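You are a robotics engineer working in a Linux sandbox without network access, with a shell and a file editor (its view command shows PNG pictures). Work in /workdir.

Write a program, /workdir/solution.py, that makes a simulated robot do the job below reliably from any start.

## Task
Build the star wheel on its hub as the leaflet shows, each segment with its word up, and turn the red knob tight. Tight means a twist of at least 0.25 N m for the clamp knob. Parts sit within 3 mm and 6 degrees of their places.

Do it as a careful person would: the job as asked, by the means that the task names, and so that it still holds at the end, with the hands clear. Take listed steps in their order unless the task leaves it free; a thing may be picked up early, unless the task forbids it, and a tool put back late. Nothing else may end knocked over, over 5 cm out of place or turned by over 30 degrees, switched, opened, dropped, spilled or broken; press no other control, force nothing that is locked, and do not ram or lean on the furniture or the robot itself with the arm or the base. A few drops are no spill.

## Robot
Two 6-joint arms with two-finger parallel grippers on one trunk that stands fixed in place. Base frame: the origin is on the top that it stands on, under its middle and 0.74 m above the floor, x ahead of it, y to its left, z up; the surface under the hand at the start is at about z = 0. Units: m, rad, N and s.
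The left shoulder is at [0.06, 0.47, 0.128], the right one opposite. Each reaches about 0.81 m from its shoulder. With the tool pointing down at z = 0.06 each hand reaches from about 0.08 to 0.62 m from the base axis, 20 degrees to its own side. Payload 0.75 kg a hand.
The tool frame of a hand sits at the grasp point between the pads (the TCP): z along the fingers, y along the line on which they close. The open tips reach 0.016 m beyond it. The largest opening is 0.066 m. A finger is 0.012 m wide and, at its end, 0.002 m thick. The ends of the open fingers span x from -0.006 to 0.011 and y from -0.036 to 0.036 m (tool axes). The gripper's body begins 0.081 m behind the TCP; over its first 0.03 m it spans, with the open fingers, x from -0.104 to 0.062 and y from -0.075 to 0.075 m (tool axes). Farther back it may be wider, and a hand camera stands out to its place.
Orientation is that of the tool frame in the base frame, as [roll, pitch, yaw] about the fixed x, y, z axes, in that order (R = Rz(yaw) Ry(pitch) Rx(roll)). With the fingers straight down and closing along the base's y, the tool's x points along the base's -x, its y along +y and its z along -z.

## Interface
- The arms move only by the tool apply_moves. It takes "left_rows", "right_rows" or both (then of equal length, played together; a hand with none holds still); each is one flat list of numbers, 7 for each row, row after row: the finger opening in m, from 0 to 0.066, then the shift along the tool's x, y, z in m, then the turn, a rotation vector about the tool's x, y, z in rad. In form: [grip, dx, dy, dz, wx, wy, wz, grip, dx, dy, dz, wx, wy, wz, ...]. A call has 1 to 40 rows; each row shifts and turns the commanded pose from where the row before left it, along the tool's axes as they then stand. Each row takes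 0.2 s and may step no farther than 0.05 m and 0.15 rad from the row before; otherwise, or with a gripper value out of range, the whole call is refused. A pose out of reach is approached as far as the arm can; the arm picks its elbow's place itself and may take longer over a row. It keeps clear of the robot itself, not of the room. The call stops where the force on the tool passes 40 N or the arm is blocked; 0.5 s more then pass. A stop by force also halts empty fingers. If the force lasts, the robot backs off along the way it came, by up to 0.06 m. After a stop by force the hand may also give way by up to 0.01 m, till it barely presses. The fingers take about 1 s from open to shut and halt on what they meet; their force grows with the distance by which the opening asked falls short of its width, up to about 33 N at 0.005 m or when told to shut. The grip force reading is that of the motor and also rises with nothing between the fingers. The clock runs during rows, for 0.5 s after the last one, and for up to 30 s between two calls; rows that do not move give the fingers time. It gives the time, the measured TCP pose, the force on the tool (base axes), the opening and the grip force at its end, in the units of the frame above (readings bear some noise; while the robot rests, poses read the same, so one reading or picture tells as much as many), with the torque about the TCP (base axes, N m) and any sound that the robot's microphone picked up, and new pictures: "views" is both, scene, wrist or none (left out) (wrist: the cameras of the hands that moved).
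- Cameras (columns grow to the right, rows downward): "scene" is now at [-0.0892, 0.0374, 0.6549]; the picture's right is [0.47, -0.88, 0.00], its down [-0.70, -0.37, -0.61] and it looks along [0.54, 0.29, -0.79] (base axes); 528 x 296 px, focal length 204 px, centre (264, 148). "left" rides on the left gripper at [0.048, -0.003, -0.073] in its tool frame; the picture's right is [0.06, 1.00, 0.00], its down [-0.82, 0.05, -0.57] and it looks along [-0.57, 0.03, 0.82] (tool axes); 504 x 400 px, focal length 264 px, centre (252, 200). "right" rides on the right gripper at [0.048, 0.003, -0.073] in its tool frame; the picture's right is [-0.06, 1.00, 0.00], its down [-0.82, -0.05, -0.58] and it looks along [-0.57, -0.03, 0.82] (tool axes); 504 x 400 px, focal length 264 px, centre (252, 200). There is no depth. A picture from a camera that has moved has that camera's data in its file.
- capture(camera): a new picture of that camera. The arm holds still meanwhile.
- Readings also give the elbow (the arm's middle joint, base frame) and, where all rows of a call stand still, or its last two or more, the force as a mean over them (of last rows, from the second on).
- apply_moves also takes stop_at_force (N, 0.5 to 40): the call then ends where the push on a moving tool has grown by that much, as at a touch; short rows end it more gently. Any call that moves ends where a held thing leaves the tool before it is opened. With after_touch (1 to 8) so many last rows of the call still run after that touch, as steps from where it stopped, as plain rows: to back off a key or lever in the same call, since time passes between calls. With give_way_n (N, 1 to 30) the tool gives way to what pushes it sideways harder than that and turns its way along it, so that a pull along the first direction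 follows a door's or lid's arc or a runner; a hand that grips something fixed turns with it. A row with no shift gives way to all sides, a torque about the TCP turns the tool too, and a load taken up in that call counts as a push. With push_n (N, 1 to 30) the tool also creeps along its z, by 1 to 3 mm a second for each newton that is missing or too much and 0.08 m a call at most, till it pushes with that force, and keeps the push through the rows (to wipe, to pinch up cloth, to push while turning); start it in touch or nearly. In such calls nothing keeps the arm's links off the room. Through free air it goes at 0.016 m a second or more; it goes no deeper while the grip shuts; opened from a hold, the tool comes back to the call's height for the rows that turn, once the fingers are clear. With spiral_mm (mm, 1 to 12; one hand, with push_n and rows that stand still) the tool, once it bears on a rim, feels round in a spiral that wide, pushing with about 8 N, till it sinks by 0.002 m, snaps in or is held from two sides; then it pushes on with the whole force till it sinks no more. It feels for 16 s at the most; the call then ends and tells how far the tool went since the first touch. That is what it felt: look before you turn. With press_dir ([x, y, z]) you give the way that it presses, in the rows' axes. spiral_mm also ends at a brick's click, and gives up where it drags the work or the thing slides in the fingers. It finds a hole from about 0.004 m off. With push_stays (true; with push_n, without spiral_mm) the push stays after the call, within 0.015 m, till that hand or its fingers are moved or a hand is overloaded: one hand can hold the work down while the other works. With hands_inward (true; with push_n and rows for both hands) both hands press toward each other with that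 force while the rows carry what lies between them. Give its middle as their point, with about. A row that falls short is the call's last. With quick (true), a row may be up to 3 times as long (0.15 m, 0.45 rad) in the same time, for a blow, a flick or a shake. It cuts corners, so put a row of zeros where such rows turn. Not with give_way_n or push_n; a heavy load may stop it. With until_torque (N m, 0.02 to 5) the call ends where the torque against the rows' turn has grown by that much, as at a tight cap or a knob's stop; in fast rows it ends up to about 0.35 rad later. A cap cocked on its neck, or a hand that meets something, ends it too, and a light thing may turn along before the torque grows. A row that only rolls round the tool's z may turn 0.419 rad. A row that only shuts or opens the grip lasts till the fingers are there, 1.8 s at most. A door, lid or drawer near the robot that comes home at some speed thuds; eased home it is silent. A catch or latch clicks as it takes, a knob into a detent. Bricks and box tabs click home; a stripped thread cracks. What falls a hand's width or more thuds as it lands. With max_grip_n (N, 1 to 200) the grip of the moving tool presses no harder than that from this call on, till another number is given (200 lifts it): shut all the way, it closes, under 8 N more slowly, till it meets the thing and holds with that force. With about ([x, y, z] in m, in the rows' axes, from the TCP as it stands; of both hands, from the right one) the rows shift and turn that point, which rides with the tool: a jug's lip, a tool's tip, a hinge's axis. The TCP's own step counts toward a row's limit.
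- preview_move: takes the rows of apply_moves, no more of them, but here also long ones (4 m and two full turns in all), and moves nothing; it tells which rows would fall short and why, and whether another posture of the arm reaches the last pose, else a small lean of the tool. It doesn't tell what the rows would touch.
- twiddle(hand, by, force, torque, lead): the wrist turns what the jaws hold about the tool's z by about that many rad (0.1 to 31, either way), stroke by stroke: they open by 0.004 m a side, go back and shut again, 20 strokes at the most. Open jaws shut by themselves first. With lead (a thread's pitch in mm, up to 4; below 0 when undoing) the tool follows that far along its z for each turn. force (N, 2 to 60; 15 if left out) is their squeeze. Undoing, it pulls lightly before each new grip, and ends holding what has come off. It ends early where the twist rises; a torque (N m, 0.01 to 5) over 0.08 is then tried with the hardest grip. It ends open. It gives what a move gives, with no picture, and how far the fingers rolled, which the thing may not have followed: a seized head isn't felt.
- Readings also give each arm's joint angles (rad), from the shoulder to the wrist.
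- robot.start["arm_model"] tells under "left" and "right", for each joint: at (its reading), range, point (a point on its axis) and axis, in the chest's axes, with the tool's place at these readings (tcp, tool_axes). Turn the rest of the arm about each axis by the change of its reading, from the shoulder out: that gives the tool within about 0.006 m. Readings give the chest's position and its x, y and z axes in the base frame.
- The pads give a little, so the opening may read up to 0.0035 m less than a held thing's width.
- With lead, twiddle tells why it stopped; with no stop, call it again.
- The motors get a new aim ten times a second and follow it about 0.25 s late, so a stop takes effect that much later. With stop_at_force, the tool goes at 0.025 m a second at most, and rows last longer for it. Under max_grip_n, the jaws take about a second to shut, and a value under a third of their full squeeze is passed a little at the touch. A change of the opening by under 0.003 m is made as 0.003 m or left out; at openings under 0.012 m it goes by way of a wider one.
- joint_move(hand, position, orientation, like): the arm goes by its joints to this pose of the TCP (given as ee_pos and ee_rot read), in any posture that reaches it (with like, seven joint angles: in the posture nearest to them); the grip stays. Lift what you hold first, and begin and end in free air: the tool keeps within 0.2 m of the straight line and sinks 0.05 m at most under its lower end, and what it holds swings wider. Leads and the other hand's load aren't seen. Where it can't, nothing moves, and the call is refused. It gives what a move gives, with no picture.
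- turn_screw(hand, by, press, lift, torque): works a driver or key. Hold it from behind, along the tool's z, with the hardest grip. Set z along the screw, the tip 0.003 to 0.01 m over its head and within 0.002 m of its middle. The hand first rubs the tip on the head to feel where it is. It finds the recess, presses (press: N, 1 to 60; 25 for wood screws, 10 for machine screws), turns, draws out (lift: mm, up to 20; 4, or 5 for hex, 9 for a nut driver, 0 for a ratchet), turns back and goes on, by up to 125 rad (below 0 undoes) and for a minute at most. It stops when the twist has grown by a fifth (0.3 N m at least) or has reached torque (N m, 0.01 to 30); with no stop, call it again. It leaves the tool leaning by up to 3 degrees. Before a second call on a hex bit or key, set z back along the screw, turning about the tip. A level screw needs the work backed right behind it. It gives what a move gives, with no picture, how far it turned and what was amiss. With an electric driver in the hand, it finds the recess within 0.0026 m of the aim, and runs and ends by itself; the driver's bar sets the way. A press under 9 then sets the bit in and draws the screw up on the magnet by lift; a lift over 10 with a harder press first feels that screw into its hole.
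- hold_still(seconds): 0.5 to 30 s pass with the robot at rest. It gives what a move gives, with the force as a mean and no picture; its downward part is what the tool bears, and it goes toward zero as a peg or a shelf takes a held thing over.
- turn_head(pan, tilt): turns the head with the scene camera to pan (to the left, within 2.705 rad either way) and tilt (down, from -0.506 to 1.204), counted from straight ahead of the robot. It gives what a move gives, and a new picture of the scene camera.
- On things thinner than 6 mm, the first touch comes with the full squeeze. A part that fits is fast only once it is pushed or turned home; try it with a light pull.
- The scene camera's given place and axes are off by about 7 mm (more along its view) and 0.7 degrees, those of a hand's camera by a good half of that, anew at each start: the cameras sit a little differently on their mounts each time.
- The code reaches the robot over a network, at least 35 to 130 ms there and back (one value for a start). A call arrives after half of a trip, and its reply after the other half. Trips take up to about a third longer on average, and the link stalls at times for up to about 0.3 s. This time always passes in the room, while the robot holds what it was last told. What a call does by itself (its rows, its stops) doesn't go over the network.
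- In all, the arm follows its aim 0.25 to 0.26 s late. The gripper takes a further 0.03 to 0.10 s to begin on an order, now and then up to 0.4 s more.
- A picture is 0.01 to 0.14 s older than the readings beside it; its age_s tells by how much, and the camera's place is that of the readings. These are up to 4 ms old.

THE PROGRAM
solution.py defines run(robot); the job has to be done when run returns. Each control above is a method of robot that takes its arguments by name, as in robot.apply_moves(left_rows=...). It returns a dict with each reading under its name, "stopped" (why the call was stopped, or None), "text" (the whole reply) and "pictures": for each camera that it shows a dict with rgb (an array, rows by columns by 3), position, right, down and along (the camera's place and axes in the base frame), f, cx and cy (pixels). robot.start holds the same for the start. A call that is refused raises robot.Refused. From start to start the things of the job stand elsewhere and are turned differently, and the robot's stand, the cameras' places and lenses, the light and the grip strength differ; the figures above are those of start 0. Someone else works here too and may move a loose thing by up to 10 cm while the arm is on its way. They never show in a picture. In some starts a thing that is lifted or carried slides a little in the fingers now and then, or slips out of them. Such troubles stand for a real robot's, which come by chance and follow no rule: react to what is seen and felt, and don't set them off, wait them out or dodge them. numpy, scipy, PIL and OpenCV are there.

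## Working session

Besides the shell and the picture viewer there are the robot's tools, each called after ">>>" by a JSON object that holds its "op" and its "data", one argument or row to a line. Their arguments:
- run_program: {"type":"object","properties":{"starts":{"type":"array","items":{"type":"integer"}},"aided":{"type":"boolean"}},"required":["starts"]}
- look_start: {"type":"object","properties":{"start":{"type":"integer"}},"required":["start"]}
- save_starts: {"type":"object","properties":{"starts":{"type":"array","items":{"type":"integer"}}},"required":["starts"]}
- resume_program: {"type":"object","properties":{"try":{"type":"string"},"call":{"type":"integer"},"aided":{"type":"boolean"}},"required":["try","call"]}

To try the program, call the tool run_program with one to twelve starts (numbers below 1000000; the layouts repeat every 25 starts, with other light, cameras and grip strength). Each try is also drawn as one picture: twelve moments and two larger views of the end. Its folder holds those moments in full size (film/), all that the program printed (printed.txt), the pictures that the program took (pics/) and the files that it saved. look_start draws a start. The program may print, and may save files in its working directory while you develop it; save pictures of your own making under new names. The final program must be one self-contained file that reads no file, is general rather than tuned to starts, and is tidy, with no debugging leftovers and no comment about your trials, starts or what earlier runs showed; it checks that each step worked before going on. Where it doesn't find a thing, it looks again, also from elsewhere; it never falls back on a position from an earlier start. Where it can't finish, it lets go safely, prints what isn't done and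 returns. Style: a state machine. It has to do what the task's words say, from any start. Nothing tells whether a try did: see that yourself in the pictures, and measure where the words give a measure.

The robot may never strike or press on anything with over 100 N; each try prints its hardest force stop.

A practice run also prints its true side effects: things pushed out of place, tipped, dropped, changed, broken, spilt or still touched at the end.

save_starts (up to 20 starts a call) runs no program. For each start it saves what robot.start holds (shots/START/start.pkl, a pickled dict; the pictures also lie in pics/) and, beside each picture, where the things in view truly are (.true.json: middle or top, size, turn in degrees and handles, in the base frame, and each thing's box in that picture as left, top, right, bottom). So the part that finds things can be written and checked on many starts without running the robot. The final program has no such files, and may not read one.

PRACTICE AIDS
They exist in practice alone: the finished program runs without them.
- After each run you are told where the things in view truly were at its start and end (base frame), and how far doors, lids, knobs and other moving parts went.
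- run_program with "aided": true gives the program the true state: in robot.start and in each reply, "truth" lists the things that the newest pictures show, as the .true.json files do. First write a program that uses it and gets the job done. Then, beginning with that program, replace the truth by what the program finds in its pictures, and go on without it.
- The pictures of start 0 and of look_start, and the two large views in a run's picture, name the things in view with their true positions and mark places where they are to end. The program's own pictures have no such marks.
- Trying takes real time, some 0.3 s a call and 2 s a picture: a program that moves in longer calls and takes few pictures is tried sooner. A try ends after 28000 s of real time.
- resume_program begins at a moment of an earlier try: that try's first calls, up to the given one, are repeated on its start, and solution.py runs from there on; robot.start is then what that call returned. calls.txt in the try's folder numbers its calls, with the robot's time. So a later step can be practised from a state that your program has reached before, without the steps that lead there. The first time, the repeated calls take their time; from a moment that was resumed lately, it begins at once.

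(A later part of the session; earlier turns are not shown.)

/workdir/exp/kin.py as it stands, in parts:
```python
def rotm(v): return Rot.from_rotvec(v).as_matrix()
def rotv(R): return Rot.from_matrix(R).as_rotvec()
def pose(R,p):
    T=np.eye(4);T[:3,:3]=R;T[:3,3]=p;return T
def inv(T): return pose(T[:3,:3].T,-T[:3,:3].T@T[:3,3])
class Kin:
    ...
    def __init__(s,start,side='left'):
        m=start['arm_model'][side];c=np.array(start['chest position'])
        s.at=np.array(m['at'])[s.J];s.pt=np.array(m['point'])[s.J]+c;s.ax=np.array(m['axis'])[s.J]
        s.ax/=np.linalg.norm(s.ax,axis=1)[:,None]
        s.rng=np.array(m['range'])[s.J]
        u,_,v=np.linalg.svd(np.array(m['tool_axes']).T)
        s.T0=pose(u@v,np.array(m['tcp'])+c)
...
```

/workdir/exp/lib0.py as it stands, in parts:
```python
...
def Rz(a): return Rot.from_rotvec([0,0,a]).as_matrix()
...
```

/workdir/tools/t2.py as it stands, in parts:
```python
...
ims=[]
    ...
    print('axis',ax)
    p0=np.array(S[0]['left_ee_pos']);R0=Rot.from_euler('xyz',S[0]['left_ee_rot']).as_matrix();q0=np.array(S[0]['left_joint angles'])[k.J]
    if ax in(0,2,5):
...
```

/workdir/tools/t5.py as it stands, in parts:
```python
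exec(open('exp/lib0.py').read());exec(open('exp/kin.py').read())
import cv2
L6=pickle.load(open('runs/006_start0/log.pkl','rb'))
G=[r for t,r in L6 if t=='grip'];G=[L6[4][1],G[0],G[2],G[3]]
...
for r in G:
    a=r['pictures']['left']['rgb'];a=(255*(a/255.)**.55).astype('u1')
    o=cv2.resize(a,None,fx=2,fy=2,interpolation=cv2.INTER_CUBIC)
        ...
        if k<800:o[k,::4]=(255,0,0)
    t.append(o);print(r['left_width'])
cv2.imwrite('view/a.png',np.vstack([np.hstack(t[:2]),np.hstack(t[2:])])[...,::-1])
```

View /workdir/view/a.png

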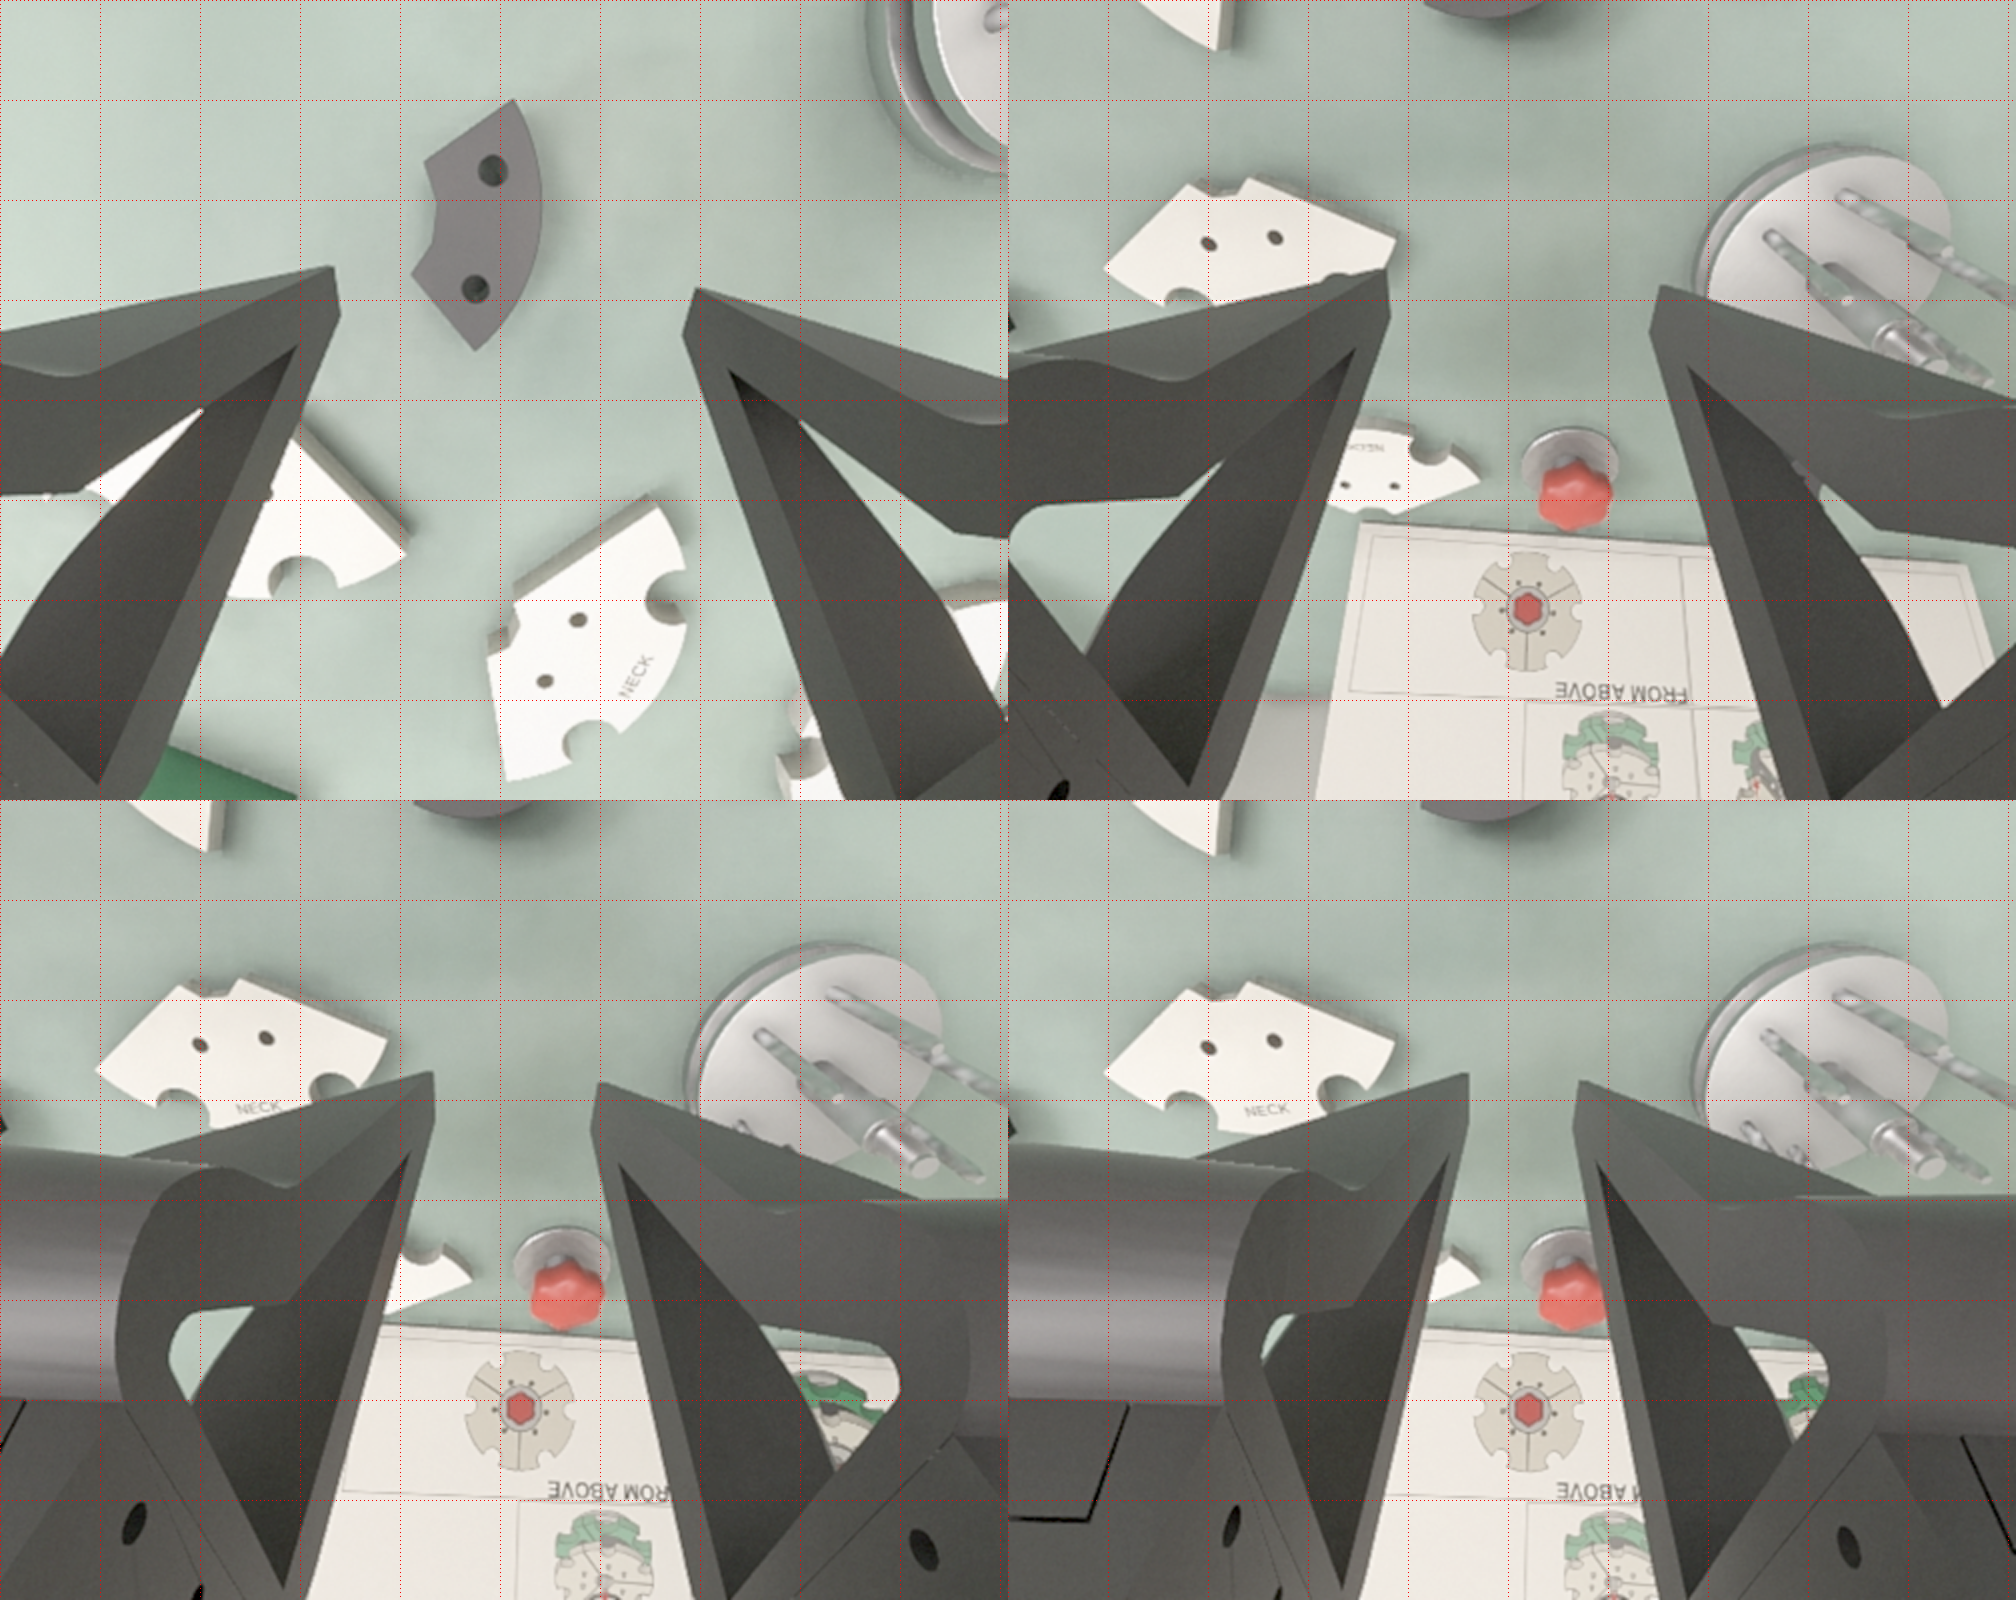

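```bash
cd /workdir; cat > exp/vis0.py <<'E'
import cv2
UP=np.array([0,0,1.0])
def line(a,b,n):
    a,b=np.array(a,float),np.array(b,float)
    return a+np.linspace(0,1,n+1)[:-1,None]*(b-a)
def arc(c,r,a0,a1,n):
    a=np.linspace(a0,a1,n+1)[:-1]
    return np.array(c)+r*np.c_[np.cos(a),np.sin(a)]
def ang(v): return np.arctan2(v[1],v[0])
def mirrored(half):
    "half runs from the outer middle over +y to the inner middle"
    return np.vstack([half,(half*[1,-1])[:0:-1]])
def seg_outline(R,flat,fw,nx,ny,tip,pc,pa,pr):
    c=pc*np.array([np.cos(pa),np.sin(pa)])
    d=np.arccos((R*R+pc*pc-pr*pr)/(2*R*pc))
    a=R*np.array([np.cos(pa-d),np.sin(pa-d)]);b=R*np.array([np.cos(pa+d),np.sin(pa+d)])
    t=R*np.array([np.cos(tip),np.sin(tip)])
    a0=ang(a-c);a1=ang(b-c)-2*np.pi
    h=np.vstack([arc((0,0),R,0,pa-d,8),arc(c,pr,a0,a1,18),arc((0,0),R,pa+d,tip,8),line(t,(nx,ny),22),line((nx,ny),(flat,fw),3),line((flat,fw),(flat,0),2),[(flat,0)]])
    return np.vstack([h,(h*[1,-1])[-2:0:-1]])
def spacer_outline(R,flat,fw,nx,ny,tip):
    t=R*np.array([np.cos(tip),np.sin(tip)])
    h=np.vstack([arc((0,0),R,0,tip,14),line(t,(nx,ny),11),line((nx,ny),(flat,fw),3),line((flat,fw),(flat,0),2),[(flat,0)]])
    return np.vstack([h,(h*[1,-1])[-2:0:-1]])
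def at_z(P,z): return np.c_[P,np.full(len(P),z)]
class Prism:
    def __init__(s,out,z0,z1,holes=(),hr=0.0035):
        s.out=out;s.z0=z0;s.z1=z1
        nxt=np.roll(out,-1,0);s.mid=(out+nxt)/2;d=nxt-out;s.d=d/np.linalg.norm(d,axis=1)[:,None]
        s.n=np.c_[s.d[:,1],-s.d[:,0]]
        a=np.arange(10)*np.pi/5
        s.hp=np.vstack([np.array(h)+hr*np.c_[np.cos(a),np.sin(a)] for h in holes]) if len(holes) else np.zeros((0,2))
        s.hd=np.tile(np.c_[np.sin(a),-np.cos(a)],(len(holes),1))
        s.mask=np.zeros((400,400),np.uint8)
        cv2.fillPoly(s.mask,[np.round((out/0.0004+200)*16).astype(np.int32)],1,shift=4)
        s.mask=cv2.erode(s.mask,np.ones((3,3),np.uint8))
    def edges(s,eye):
        v=eye[:2]-s.mid;front=np.sum(v*s.n,1)
        side=front*(s.z1-s.z0)/np.sum((eye-at_z(s.mid,s.z1))**2,1)*264
        zs=np.linspace(s.z0,s.z1,6)[1:-1]
        sil=(front>0)!=(np.roll(front,1)>0)
        P=[at_z(s.mid,s.z1),at_z(s.mid,s.z0),at_z(s.hp,s.z1)]+[at_z(s.out,z) for z in zs]
        D=[at_z(s.d,0),at_z(s.d,0),at_z(s.hd,0)]+[np.tile(UP,(len(s.out),1))]*4
        ok=[(side<0.3)|(side>3),side>3,np.ones(len(s.hp),bool)]+[sil]*4
        return np.vstack(P),np.vstack(D),np.concatenate(ok)
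    def blocks(s,P,eye):
        V=eye-P;t0,t1=span(P,V,s.z0+3e-4,s.z1-3e-4)
        t=t0[:,None]+(t1-t0)[:,None]*np.linspace(0,1,12)
        ij=np.clip(np.round((P[:,None,:2]+t[...,None]*V[:,None,:2])/0.0004+200),0,399).astype(int)
        return (t1>t0)&s.mask[ij[...,1],ij[...,0]].any(1)
def span(P,V,z0,z1):
    vz=np.where(np.abs(V[:,2])<1e-9,1e-9,V[:,2])
    a=(z0-P[:,2])/vz;b=(z1-P[:,2])/vz
    return np.clip(np.minimum(a,b),0,1),np.clip(np.maximum(a,b),0,1)
class Cyl:
    def __init__(s,c,r,z0,z1,nl,ntop,nbot,rtop=None):
        s.c=np.array(c,float);s.r=r;s.z0=z0;s.z1=z1;s.nl=nl;s.nt=ntop;s.nb=nbot;s.rt=r if rtop is None else rtop
    def edges(s,eye):
        v=eye[:2]-s.c;dist=np.linalg.norm(v);az=ang(v);h=np.arccos(min(1,s.r/dist))
        P=[];D=[];ok=[]
        steep=dist/max(eye[2]-s.z1,1e-3)
        for sg in(1,-1):
            z=np.linspace(s.z0,s.z1,2*s.nl+1)[1::2];rr=np.linspace(s.r,s.rt,2*s.nl+1)[1::2]
            u=np.array([np.cos(az+sg*h),np.sin(az+sg*h)])
            P.append(np.c_[s.c+rr[:,None]*u,z]);d=np.r_[u*(s.rt-s.r),s.z1-s.z0];D.append(np.tile(sg*d/np.linalg.norm(d),(s.nl,1)));ok.append(np.full(s.nl,(h>0.5)&(steep>0.12)))
        for n,z,r,top in((s.nt,s.z1,s.rt,1),(s.nb,s.z0,s.r,0)):
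            a=az+(np.arange(n)+.5)*2*np.pi/max(n,1);u=np.c_[np.cos(a),np.sin(a)]
            p=at_z(s.c+r*u,z);P.append(p);D.append(np.c_[-u[:,1],u[:,0],np.zeros(n)])
            side=np.sum((eye-p)[:,:2]*u,1)*(s.z1-s.z0)/np.sum((eye-p)**2,1)*264
            ok.append((side<0.3)|(side>2.5) if top else side>2.5)
        return np.vstack(P),np.vstack(D),np.concatenate(ok)
    def blocks(s,P,eye):
        V=eye-P;t0,t1=span(P,V,s.z0+3e-4,s.z1-3e-4);q=P[:,:2]-s.c
        t=np.clip(-np.sum(q*V[:,:2],1)/(np.sum(V[:,:2]**2,1)+1e-12),t0,t1)
        return (t1>t0)&(np.linalg.norm(q+t[:,None]*V[:,:2],axis=1)<min(s.r,s.rt)-2e-4)
def xf(T,P): return P@T[:3,:3].T+T[:3,3]
class View:
    def __init__(s,pic):
        s.rgb=pic['rgb'];s.img=s.rgb.astype(np.float32);s.f=pic['f'];s.c=np.array([pic['cx'],pic['cy']])-.5
        u,_,v=np.linalg.svd(np.array([pic['right'],pic['down'],pic['along']]).T)
        s.read=pose(u@v,pic['position']);s.free=np.ones(s.rgb.shape[:2],np.uint8)
    def proj(s,Q): return Q[:,:2]/np.maximum(Q[:,2:],1e-3)*s.f+s.c
    def inside(s,uv):
        h,w=s.free.shape;i=np.round(uv).astype(int)
        ok=(i[:,0]>2)&(i[:,0]<w-3)&(i[:,1]>2)&(i[:,1]<h-3)
        return ok&(s.free[np.clip(i[:,1],0,h-1),np.clip(i[:,0],0,w-1)]>0)
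    def search(s,uv,n,R):
        o=np.arange(-R-1.5,R+1.6,0.5);t=np.c_[-n[:,1],n[:,0]]
        prof=0
        for k in(-1,0,1):
            g=(uv+k*t)[:,None]+o[None,:,None]*n[:,None];g=g.astype(np.float32)
            prof=prof+cv2.remap(s.img,g[...,0],g[...,1],cv2.INTER_LINEAR,borderMode=cv2.BORDER_REPLICATE)/3
        G=np.linalg.norm(prof[:,4:]+prof[:,3:-1]-prof[:,1:-3]-prof[:,:-4],axis=2)/2;o=o[2:-2]
        a,b,c=G[:,:-2],G[:,1:-1],G[:,2:]
        pk=(b>=a)&(b>c)&(b>14)
        off=o[1:-1]+0.25*(a-c)/np.minimum(a-2*b+c,-1e-6)
        sc=np.where(pk,b,0);k=np.argsort(-sc,1)[:,:3]
        return np.take_along_axis(off,k,1),np.take_along_axis(sc,k,1)
E
cat > tools/ba.py <<'E'
exec(open('exp/lib0.py').read());exec(open('exp/kin.py').read());exec(open('exp/vis0.py').read())
import sys,glob,json,os
par=dict(R=.0745,flat=.014,fw=.005,nx=.0085,ny=.0122,tip=1.025,pc=.070,pa=.5236,prg=.0185,prw=.0112,hx=.032,hy=.014,hr=.0035,hrs=.0035,
 sR=.047,sflat=.020,sfw=.006,snx=.0155,sny=.013,stip=.72,fz=.022,fz0=.016,pr=.003,pz=.078,pt=.082,ptr=.0018,postr=.008,postz=.072,thr=.005,wz=.004,kz0=.018,kz1=.033,kr=.020,ka=.0015,nr=.010,px=.032,py=.014)
if os.path.exists('view/par.json'): par.update(json.load(open('view/par.json')))
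def shapes(p):
    H=[(p['hx'],p['hy']),(p['hx'],-p['hy'])]
    so=lambda r:seg_outline(*[p[k] for k in'R flat fw nx ny tip pc pa'.split()],r)
    hub=[Cyl((0,0),.05,p['fz0'],p['fz'],0,80,0),Cyl((0,0),p['postr'],p['fz'],p['postz'],10,12,10),Cyl((0,0),p['thr'],p['postz'],.092,5,12,0)]
    for k in range(3):
        for sg in(1,-1):
            c=(Rz(k*2*np.pi/3)@[p['px'],sg*p['py'],0])[:2]
            hub+=[Cyl(c,p['pr'],p['fz'],p['pz'],10,0,6),Cyl(c,p['pr'],p['pz'],p['pt'],0,8,0,p['ptr'])]
    a=np.arange(48)*np.pi/24
    ko=(p['kr']+p['ka']*np.cos(6*a))[:,None]*np.c_[np.cos(a),np.sin(a)]
    return dict(green=[Prism(so(p['prg']),0,.014,H,p['hr'])],white=[Prism(so(p['prw']),0,.012,H,p['hr'])],
      spacer=[Prism(spacer_outline(*[p[k] for k in'sR sflat sfw snx sny stip'.split()]),0,.028,H,p['hrs'])],hub=hub,
      knob=[Cyl((0,0),.029,0,p['wz'],0,48,48),Cyl((0,0),p['nr'],p['wz'],p['kz0'],3,0,12),Prism(ko,p['kz0'],p['kz1'])])
def kind(n):
    for k,v in(('green star','green'),('white star','white'),('spacer','spacer'),('hub','hub'),('clamp','knob')):
        if k in n: return v
def truepose(t):
    k=kind(t['name']);y=np.radians(t['yaw']-(0 if k=='knob' else 90));off={'green':.0415,'white':.0415,'spacer':.0313}.get(k,0)
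    return np.array([t['centre'][0]-off*np.cos(y),t['centre'][1]-off*np.sin(y),y])
def P3(x): return pose(Rz(x[2]),[x[0],x[1],0])
def dpose(d): return pose(rotm(d[3:]),d[:3])
def mkview(r):
    v=View(r['pictures']['left']);g=v.rgb.max(2)
    w=r.get('left_width',.066);sh=(0.066-w)/2*2700
    for poly in([(0,158),(170+sh,128),(176+sh,158),(76+sh*1.8,400),(0,400)],[(504,180),(344-sh,138),(335-sh,168),(416-sh*1.8,400),(504,400)]):
        cv2.fillPoly(v.free,[np.array(poly,np.int32)],0)
    v.rep=r;return v
def load(runs):
    V=[]
    for run,upto in runs:
        L=pickle.load(open(glob.glob(f'runs/{run}*')[0]+'/log.pkl','rb'));last=None
        for t,r in L[:upto]:
            if 'left_ee_pos' in r: last=r
            if 'left' in r.get('pictures',{}) and t not in('leaf','grip'):
                rr=dict(last);rr.update(r);V.append(mkview(rr));V[-1].tag=t
    return V,[t for t in L[0][1]['truth'] if kind(t['name'])]
def samples(v,C,objs,S):
    out=[]
    eyes=[xf(inv(P3(x)),C[:3,3]) for k,x in objs]
    for i,(k,x) in enumerate(objs):
        T=inv(C)@P3(x)
        if T[2,3]<0.03 or np.linalg.norm(T[:3,3])>0.4 or np.abs(T[:2,3]/T[2,3]).max()>1.6: continue
        E=[s.edges(eyes[i]) for s in S[k]];P,D,ok=[np.concatenate(e) for e in zip(*E)]
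        Q=xf(T,P);ok&=(Q[:,2]>.03)&v.inside(v.proj(Q));idx=np.flatnonzero(ok)
        for j,(k2,x2) in enumerate(objs):
            if np.hypot(*(x2-x)[:2])>.25: continue
            Pj=xf(inv(P3(x2))@P3(x),P[idx]);b=np.zeros(len(idx),bool)
            for s in S[k2]: b|=s.blocks(Pj,eyes[j])
            idx=idx[~b]
        if len(idx)<8: continue
        uv=v.proj(Q[idx]);t=v.proj(xf(T,P[idx]+1e-3*D[idx]))-uv;l=np.linalg.norm(t,axis=1);g=l>0.15
        n=np.c_[t[:,1],-t[:,0]]/l[:,None]
        out.append((i,idx[g],uv[g],n[g]))
    return out
def points(k,S,eye): return np.concatenate([s.edges(eye)[0] for s in S[k]])
def draw(v,C,objs,S,z=2):
    o=cv2.resize(v.rgb,None,fx=z,fy=z,interpolation=cv2.INTER_CUBIC)
    for i,idx,uv,n in samples(v,C,objs,S):
        for p in uv: cv2.circle(o,tuple(np.round(((p+.5)*z-.5)*8).astype(int)),8,(255,0,255),-1,cv2.LINE_AA,3)
    return o
def ba(V,objs,keys,sched,Cs):
    for R,sig,free in sched:
        S=shapes(par);ks=keys if free else [];S2=[]
        for k in ks: p=dict(par);p[k]+=1e-5;S2.append(shapes(p))
        n=6*len(V)+3*len(objs)+len(ks);H=np.zeros((n,n));b=np.zeros(n);res=[]
        for vi,v in enumerate(V):
            C=Cs[vi]
            for i,idx,uv,nn in samples(v,C,objs,S):
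                k,x=objs[i];off,sc=v.search(uv,nn,R)
                cost=np.where(sc>0,sc/(sc+30)/(1+(off/(2*sig))**2),0);j=cost.argmax(1);r=off[np.arange(len(j)),j];st=sc[np.arange(len(j)),j]
                w=st/(st+30)/(1+(r/sig)**2)**2/0.25
                eye=xf(inv(P3(x)),C[:3,3]);P=points(k,S,eye)[idx];f=lambda C,x,P:np.sum((v.proj(xf(inv(C)@P3(x),P))-uv)*nn,1)/1e-5
                J=[f(C@dpose(e*1e-5),x,P) for e in np.eye(6)]+[f(C,x+e*1e-5,P)*free for e in np.eye(3)]+[f(C,x,points(k,s2,eye)[idx]) for s2 in S2]
                J=np.array(J).T;ii=np.r_[6*vi:6*vi+6,6*len(V)+3*i:6*len(V)+3*i+3,n-len(ks):n]
                H[np.ix_(ii,ii)]+=J.T@(J*w[:,None]);b[ii]+=J.T@(w*r);res.append(r[(st>0)&(abs(r)<1.5)])
            E=inv(C)@v.read;e=np.r_[E[:3,3],rotv(E[:3,:3])];W=1/np.array([.004]*3+[.02]*3)**2*(1 if free else 30)
            ii=np.arange(6*vi,6*vi+6);H[ii,ii]+=W;b[ii]+=W*e
        for i,(k,x) in enumerate(objs):
            ii=np.arange(3)+6*len(V)+3*i;W=1/np.array([.0004,.0004,.006])**2;H[ii,ii]+=W;b[ii]+=W*(X0[i]-x)
        ii=np.arange(n-len(ks),n);H[ii,ii]+=[1/(.02 if k in('tip','pa','stip') else .001)**2 for k in ks]
        d=np.linalg.solve(H,b)
        for vi in range(len(V)): Cs[vi]=Cs[vi]@dpose(d[6*vi:6*vi+6])
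        for i in range(len(objs)): objs[i]=(objs[i][0],objs[i][1]+d[6*len(V)+3*i:6*len(V)+3*i+3])
        for k,e in zip(ks,d[n-len(ks):]): par[k]+=e
        res=np.concatenate(res);print(R,sig,len(res),res.std().round(3),flush=True)
    return H
if __name__=='__main__':
    V,T=load([('004',99),('005',40),('006',30)])
    objs=[(kind(t['name']),truepose(t)) for t in T];X0=[x.copy() for k,x in objs]
    Cs=[v.read.copy() for v in V]
    ba(V,objs,list(par),[(14,7,0)]*3+[(10,4,0)]*3+[(6,2,1)]*4+[(4,1,1)]*4+[(3,.6,1)]*4,Cs)
    print({k:round(v*1000,2) for k,v in par.items()});json.dump(par,open('view/par.json','w'))
    for (k,x),x0 in zip(objs,X0): print(k,(x-x0)*1000)
    for v,C in zip(V,Cs):
        print(v.tag,np.round((C[:3,3]-v.read[:3,3])*1000,1),np.round(rotv(C[:3,:3]@v.read[:3,:3].T)*1000),'cam',np.round((inv(v.read)@C)[:3,3]*1000,1),np.round(rotv((inv(v.read)@C)[:3,:3])*1000))
    pickle.dump([(v.rep,C) for v,C in zip(V,Cs)],open('view/cams.pkl','wb'))
    S=shapes(par);ims=[draw(V[i],Cs[i],objs,S) for i in(2,10,23,31)]
    cv2.imwrite('view/a.png',np.vstack([np.hstack(ims[:2]),np.hstack(ims[2:])])[...,::-1])
E
time python3 tools/ba.py
```

```text
14 7 3373 0.869
14 7 5780 0.792
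14 7 8383 0.751
10 4 11209 0.714
10 4 12355 0.691
10 4 12816 0.66
6 2 13682 0.65
6 2 14278 0.45
6 2 14371 0.403
6 2 14439 0.394
4 1 14638 0.39
4 1 14674 0.391
4 1 14687 0.391
4 1 14722 0.389
3 0.6 14770 0.389
3 0.6 14795 0.399
3 0.6 14797 0.403
3 0.6 14758 0.406
{'R': np.float64(74.92), 'flat': np.float64(14.18), 'fw': np.float64(4.96), 'nx': np.float64(8.31), 'ny': np.float64(12.44), 'tip': np.float64(1034.68), 'pc': np.float64(70.93), 'pa': np.float64(522.93), 'prg': np.float64(19.33), 'prw': np.float64(11.57), 'hx': np.float64(32.39), 'hy': np.float64(14.38), 'hr': np.float64(3.23), 'hrs': np.float64(3.29), 'sR': np.float64(46.31), 'sflat': np.float64(19.83), 'sfw': np.float64(4.77), 'snx': np.float64(15.4), 'sny': np.float64(13.5), 'stip': np.float64(726.41), 'fz': np.float64(20.77), 'fz0': np.float64(16.0), 'pr': np.float64(2.88), 'pz': np.float64(78.0), 'pt': np.float64(82.05), 'ptr': np.float64(1.69), 'postr': np.float64(8.06), 'postz': np.float64(72.6), 'thr': np.float64(4.96), 'wz': np.float64(4.0), 'kz0': np.float64(20.89), 'kz1': np.float64(34.05), 'kr': np.float64(19.85), 'ka': np.float64(-1.36), 'nr': np.float64(9.42), 'px': np.float64(32.48), 'py': np.float64(14.46)}
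hub [-0.2114  0.522   4.0786]
green [-2.2468  2.0406  0.3158]
spacer [-0.7832 -1.0775  1.7361]
white [-0.4433 -1.6353 -2.6217]
green [-0.3796  2.4916  6.9471]
spacer [ 1.579  -0.1436  1.1571]
white [ 0.2003 -1.7968 -6.2825]
green [ 0.7753  2.9861 -3.2501]
spacer [-1.2398 -0.5063 -5.5504]
white [ 1.208  -1.3281 -3.3595]
knob [ 1.3678 -0.937  -2.2292]
start [-0.7  1.8  7.4] [10. -0.  3.] cam [ 1.9  3.7 -6.5] [-1. 10.  3.]
up [ 2.  -0.1  6.6] [12. -5.  1.] cam [-0.2  5.5 -4.2] [-6. 10.  6.]
look [ 2.4 -2.4  5.2] [17. -7. -4.] cam [-2.4  4.1 -3.9] [-8. 14. 11.]
look [ 1.8 -1.2  4.4] [23. -2. -7.] cam [-1.3  3.4 -3.3] [-3. 18. 16.]
look [ 0.1 -3.7  3.4] [ 13. -10.   6.] cam [-3.7  1.9 -2.9] [-11.  14.   2.]
look [ 1.4 -3.7  3.6] [ 17. -12.  -5.] cam [-3.8  2.5 -2.7] [-13.  12.  12.]
start [-0.7  1.8  7.4] [10. -0.  3.] cam [ 1.9  3.7 -6.5] [-1. 10.  3.]
hub [-3.  -3.3  6.3] [22. -8.  1.] cam [ 0.1  6.2 -4.6] [22. -9. -4.]
hub [-0.4  0.4  5.2] [ 23.  10. -12.] cam [-0.8  4.4 -2.7] [ 10. -22. -13.]
hub [-0.8 -5.2  6. ] [21. -2. -0.] cam [-1.   6.7 -4.2] [21.  3.  1.]
hub [-1.3 -1.   5.7] [ 16.  10. -15.] cam [-1.6  5.3 -2.2] [ 17. -17.  -1.]
hub [ 1.2 -5.1  4.8] [19. -2. -2.] cam [-2.9  5.6 -3.4] [11. 14.  6.]
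hub [-1.  -2.   5.7] [ 14.   2. -10.] cam [-2.3  5.1 -2.6] [11. -3. 12.]
hub [ 3.  -2.5  4.5] [16. -3. -5.] cam [-2.4  4.1 -3.5] [-4. 14.  9.]
hub [2.3 0.1 4.9] [-22.  -1.   7.] cam [-0.1  5.3 -0.8] [  0.  -7. -22.]
hub [ 2.4 -0.2  3.6] [19. -4. -7.] cam [-1.8  2.6 -3.1] [-17.   7.   9.]
hub [ 5.9 -2.4  9.8] [-9. 12. 18.] cam [-6.2  9.3 -3.4] [15. 17. -7.]
hub [0.4 1.2 3. ] [23. -4. -9.] cam [-0.4  2.1 -2.5] [-23.  -8.   6.]
hub [ 1.7 -1.7  5.2] [ 24. -17.  -4.] cam [-1.6  3.5 -4.2] [-23. -13. -14.]
hubside [-1.4 -1.3  5.6] [ 10. -11.  -7.] cam [-2.   5.4 -1.1] [-3. -6. 15.]
hubside [-1.2 -1.3  5.2] [ 12.  -8. -10.] cam [-1.9  5.1 -0.9] [-0. -8. 15.]
green [ 2.8 -0.5  4.1] [16.  1. -8.] cam [ 0.1  3.8 -3.3] [ 4. 13. 12.]
green [2.1 1.7 4. ] [ 18.  -1. -10.] cam [ 0.   4.4 -1.9] [-13.   5.  15.]
green [-0.9  0.4  5.5] [ 10.  14. -16.] cam [-0.8  3.7 -4.1] [ 16. -16.   4.]
start [-0.7  1.8  7.4] [10. -0.  3.] cam [ 1.9  3.7 -6.5] [-1. 10.  3.]
spacer [-1.1 -5.6  2.7] [  8. -11.  -0.] cam [-3.8  4.8 -1.5] [ 1. 13.  4.]
spacer [ 1.1 -3.8  3. ] [ 13. -14.  -6.] cam [-3.9  2.1 -2.4] [-17.   5.  10.]
spacer [-2.4 -2.8  4.5] [ 21.   3. -14.] cam [-0.4  5.8  0.1] [ 15. -19.  -3.]
white [-2.2 -5.8  4. ] [ 10. -10.   2.] cam [-4.2  5.8 -1.5] [ 5. 13.  5.]
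white [-0.8 -4.9  3.8] [  4. -11.  -4.] cam [-4.5  4.  -1.8] [-7.  5.  9.]
white [-3.4 -3.8  3.9] [  9.   4. -22.] cam [-3.9  4.9  1.8] [ 11. -21.   6.]
knob [ 2.6 -4.7  4.7] [16.  9.  0.] cam [-2.4  6.5 -1.9] [16.  7.  4.]
knob [ 2.3 -3.2  3.7] [15. -5. -5.] cam [-3.2  4.1 -1.5] [-6.  8. 14.]
knob [-0.2 -3.2  3.5] [  8.   8. -21.] cam [-2.2  4.1  0.9] [ 12. -20.   6.]
knob [3.9 4.6 6.2] [ 16.  15. -14.] cam [ 5.7  6.3 -1.6] [ 22. -13.  -1.]
real	1m2.998s
user	1m17.366s
sys	0m0.380s
```

View /workdir/view/a.png

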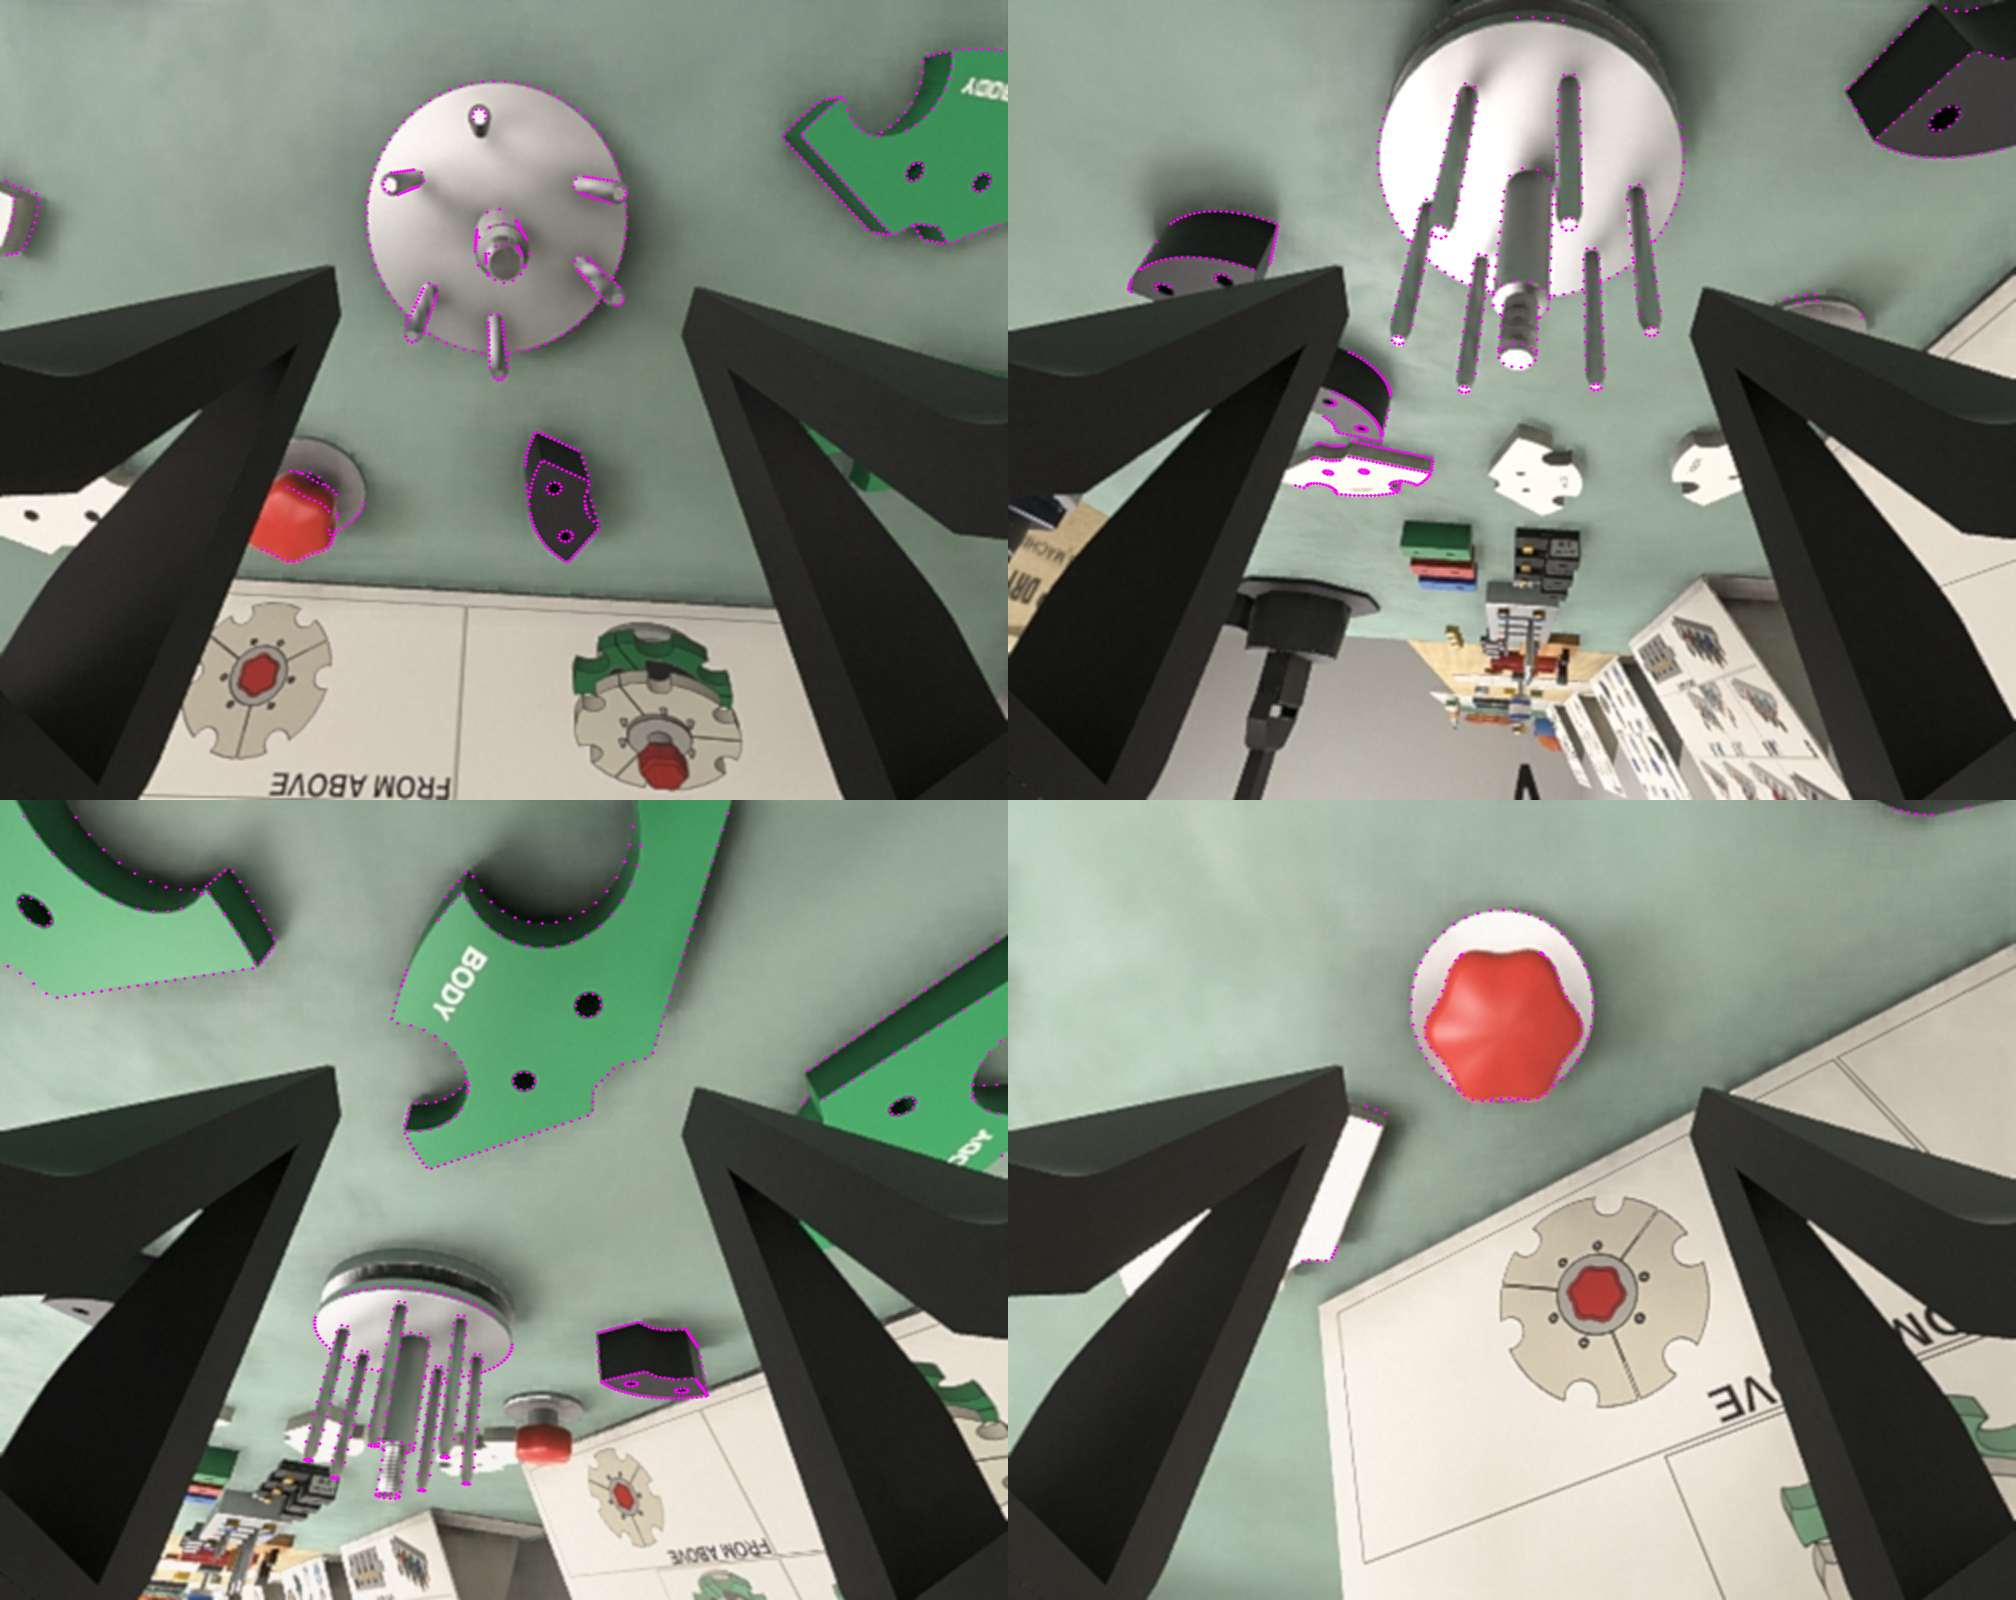

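```bash
cd /workdir; python3 - <<'E'
s=open('tools/ba.py').read()
s=s.replace("px=.032,py=.014)","px=.032,py=.014,fr=.0495,wr=.029,tz=.092,df=0.,k1=0.,dcx=0.,dcy=0.)")
s=s.replace("Cyl((0,0),.05,","Cyl((0,0),p['fr'],").replace("Cyl((0,0),.029,","Cyl((0,0),p['wr'],").replace("p['postz'],.092","p['postz'],p['tz']")
s=s.replace("def shapes(p):","""def projp(v,Q,p):
    x=Q[:,:2]/np.maximum(Q[:,2:],1e-3);r2=np.minimum(np.sum(x*x,1,keepdims=True),2)
    return x*(1+p['k1']*r2)*v.f*(1+p['df'])+v.c+np.array([p['dcx'],p['dcy']])*v.f
View.proj=lambda v,Q:projp(v,Q,par)
def shapes(p):""")
s=s.replace("S2.append(shapes(p))","S2.append((shapes(p),p))")
s=s.replace("f=lambda C,x,P:np.sum((v.proj(xf(inv(C)@P3(x),P))-uv)*nn,1)/1e-5","f=lambda C,x,P,p=par:np.sum((projp(v,xf(inv(C)@P3(x),P),p)-uv)*nn,1)/1e-5")
s=s.replace("[f(C,x,points(k,s2,eye)[idx]) for s2 in S2]","[f(C,x,points(k,s2,eye)[idx],p2) for s2,p2 in S2]")
s=s.replace("in('tip','pa','stip')","in('tip','pa','stip','df','k1','dcx','dcy')").replace("[.0004,.0004,.006]","[.0001,.0001,.004]").replace("round(v*1000,2)","round(float(v)*1000,2)")
s=s.replace("[(14,7,0)]*3+[(10,4,0)]*3+[(6,2,1)]*4+[(4,1,1)]*4+[(3,.6,1)]*4","[(14,7,0)]*4+[(10,4,0)]*5+[(6,2,1)]*4+[(4,1,1)]*4+[(3,.8,1)]*6")
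s=s.replace("    for v,C in zip(V,Cs):\n        print","    for v,C in zip(V[:0],Cs):\n        print")
s=s.replace("'spacer':.0313","'spacer':.0306").replace(":.0415",":.0411")
open('tools/ba.py','w').write(s)
E
time python3 tools/ba.py | tail -16
```

```text
3 0.8 15579 0.371
3 0.8 15594 0.369
3 0.8 15593 0.37
3 0.8 15599 0.37
{'R': 74.16, 'flat': 13.98, 'fw': 4.93, 'nx': 8.16, 'ny': 12.33, 'tip': 1035.48, 'pc': 70.23, 'pa': 523.58, 'prg': 19.18, 'prw': 11.47, 'hx': 32.0, 'hy': 14.25, 'hr': 3.18, 'hrs': 3.26, 'sR': 45.78, 'sflat': 19.61, 'sfw': 4.68, 'snx': 15.17, 'sny': 13.36, 'stip': 727.29, 'fz': 21.81, 'fz0': 16.0, 'pr': 2.87, 'pz': 78.0, 'pt': 81.41, 'ptr': 1.69, 'postr': 7.96, 'postz': 72.55, 'thr': 4.91, 'wz': 4.15, 'kz0': 20.86, 'kz1': 34.09, 'kr': 19.51, 'ka': -1.44, 'nr': 9.5, 'px': 32.1, 'py': 14.28, 'fr': 48.82, 'wr': 28.65, 'tz': 91.46, 'df': 2.31, 'k1': 0.65, 'dcx': 0.64, 'dcy': 2.11}
hub [-0.2599  0.3381  3.2325]
green [-0.3082  0.0759  2.3226]
spacer [-0.2703 -0.0088  1.1426]
white [ 0.4088  0.2732 -1.5515]
green [0.0478 0.2258 6.4829]
spacer [ 0.0711 -0.5383 -0.2583]
white [ 0.1436  0.0802 -7.4479]
green [ 0.0733  0.3932 -3.2471]
spacer [ 0.0395 -0.4306 -7.0708]
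white [-0.0026  0.0295 -3.5454]
knob [ 0.0428 -0.3951 -0.7324]
real	1m11.775s
user	1m38.691s
sys	0m0.240s
```

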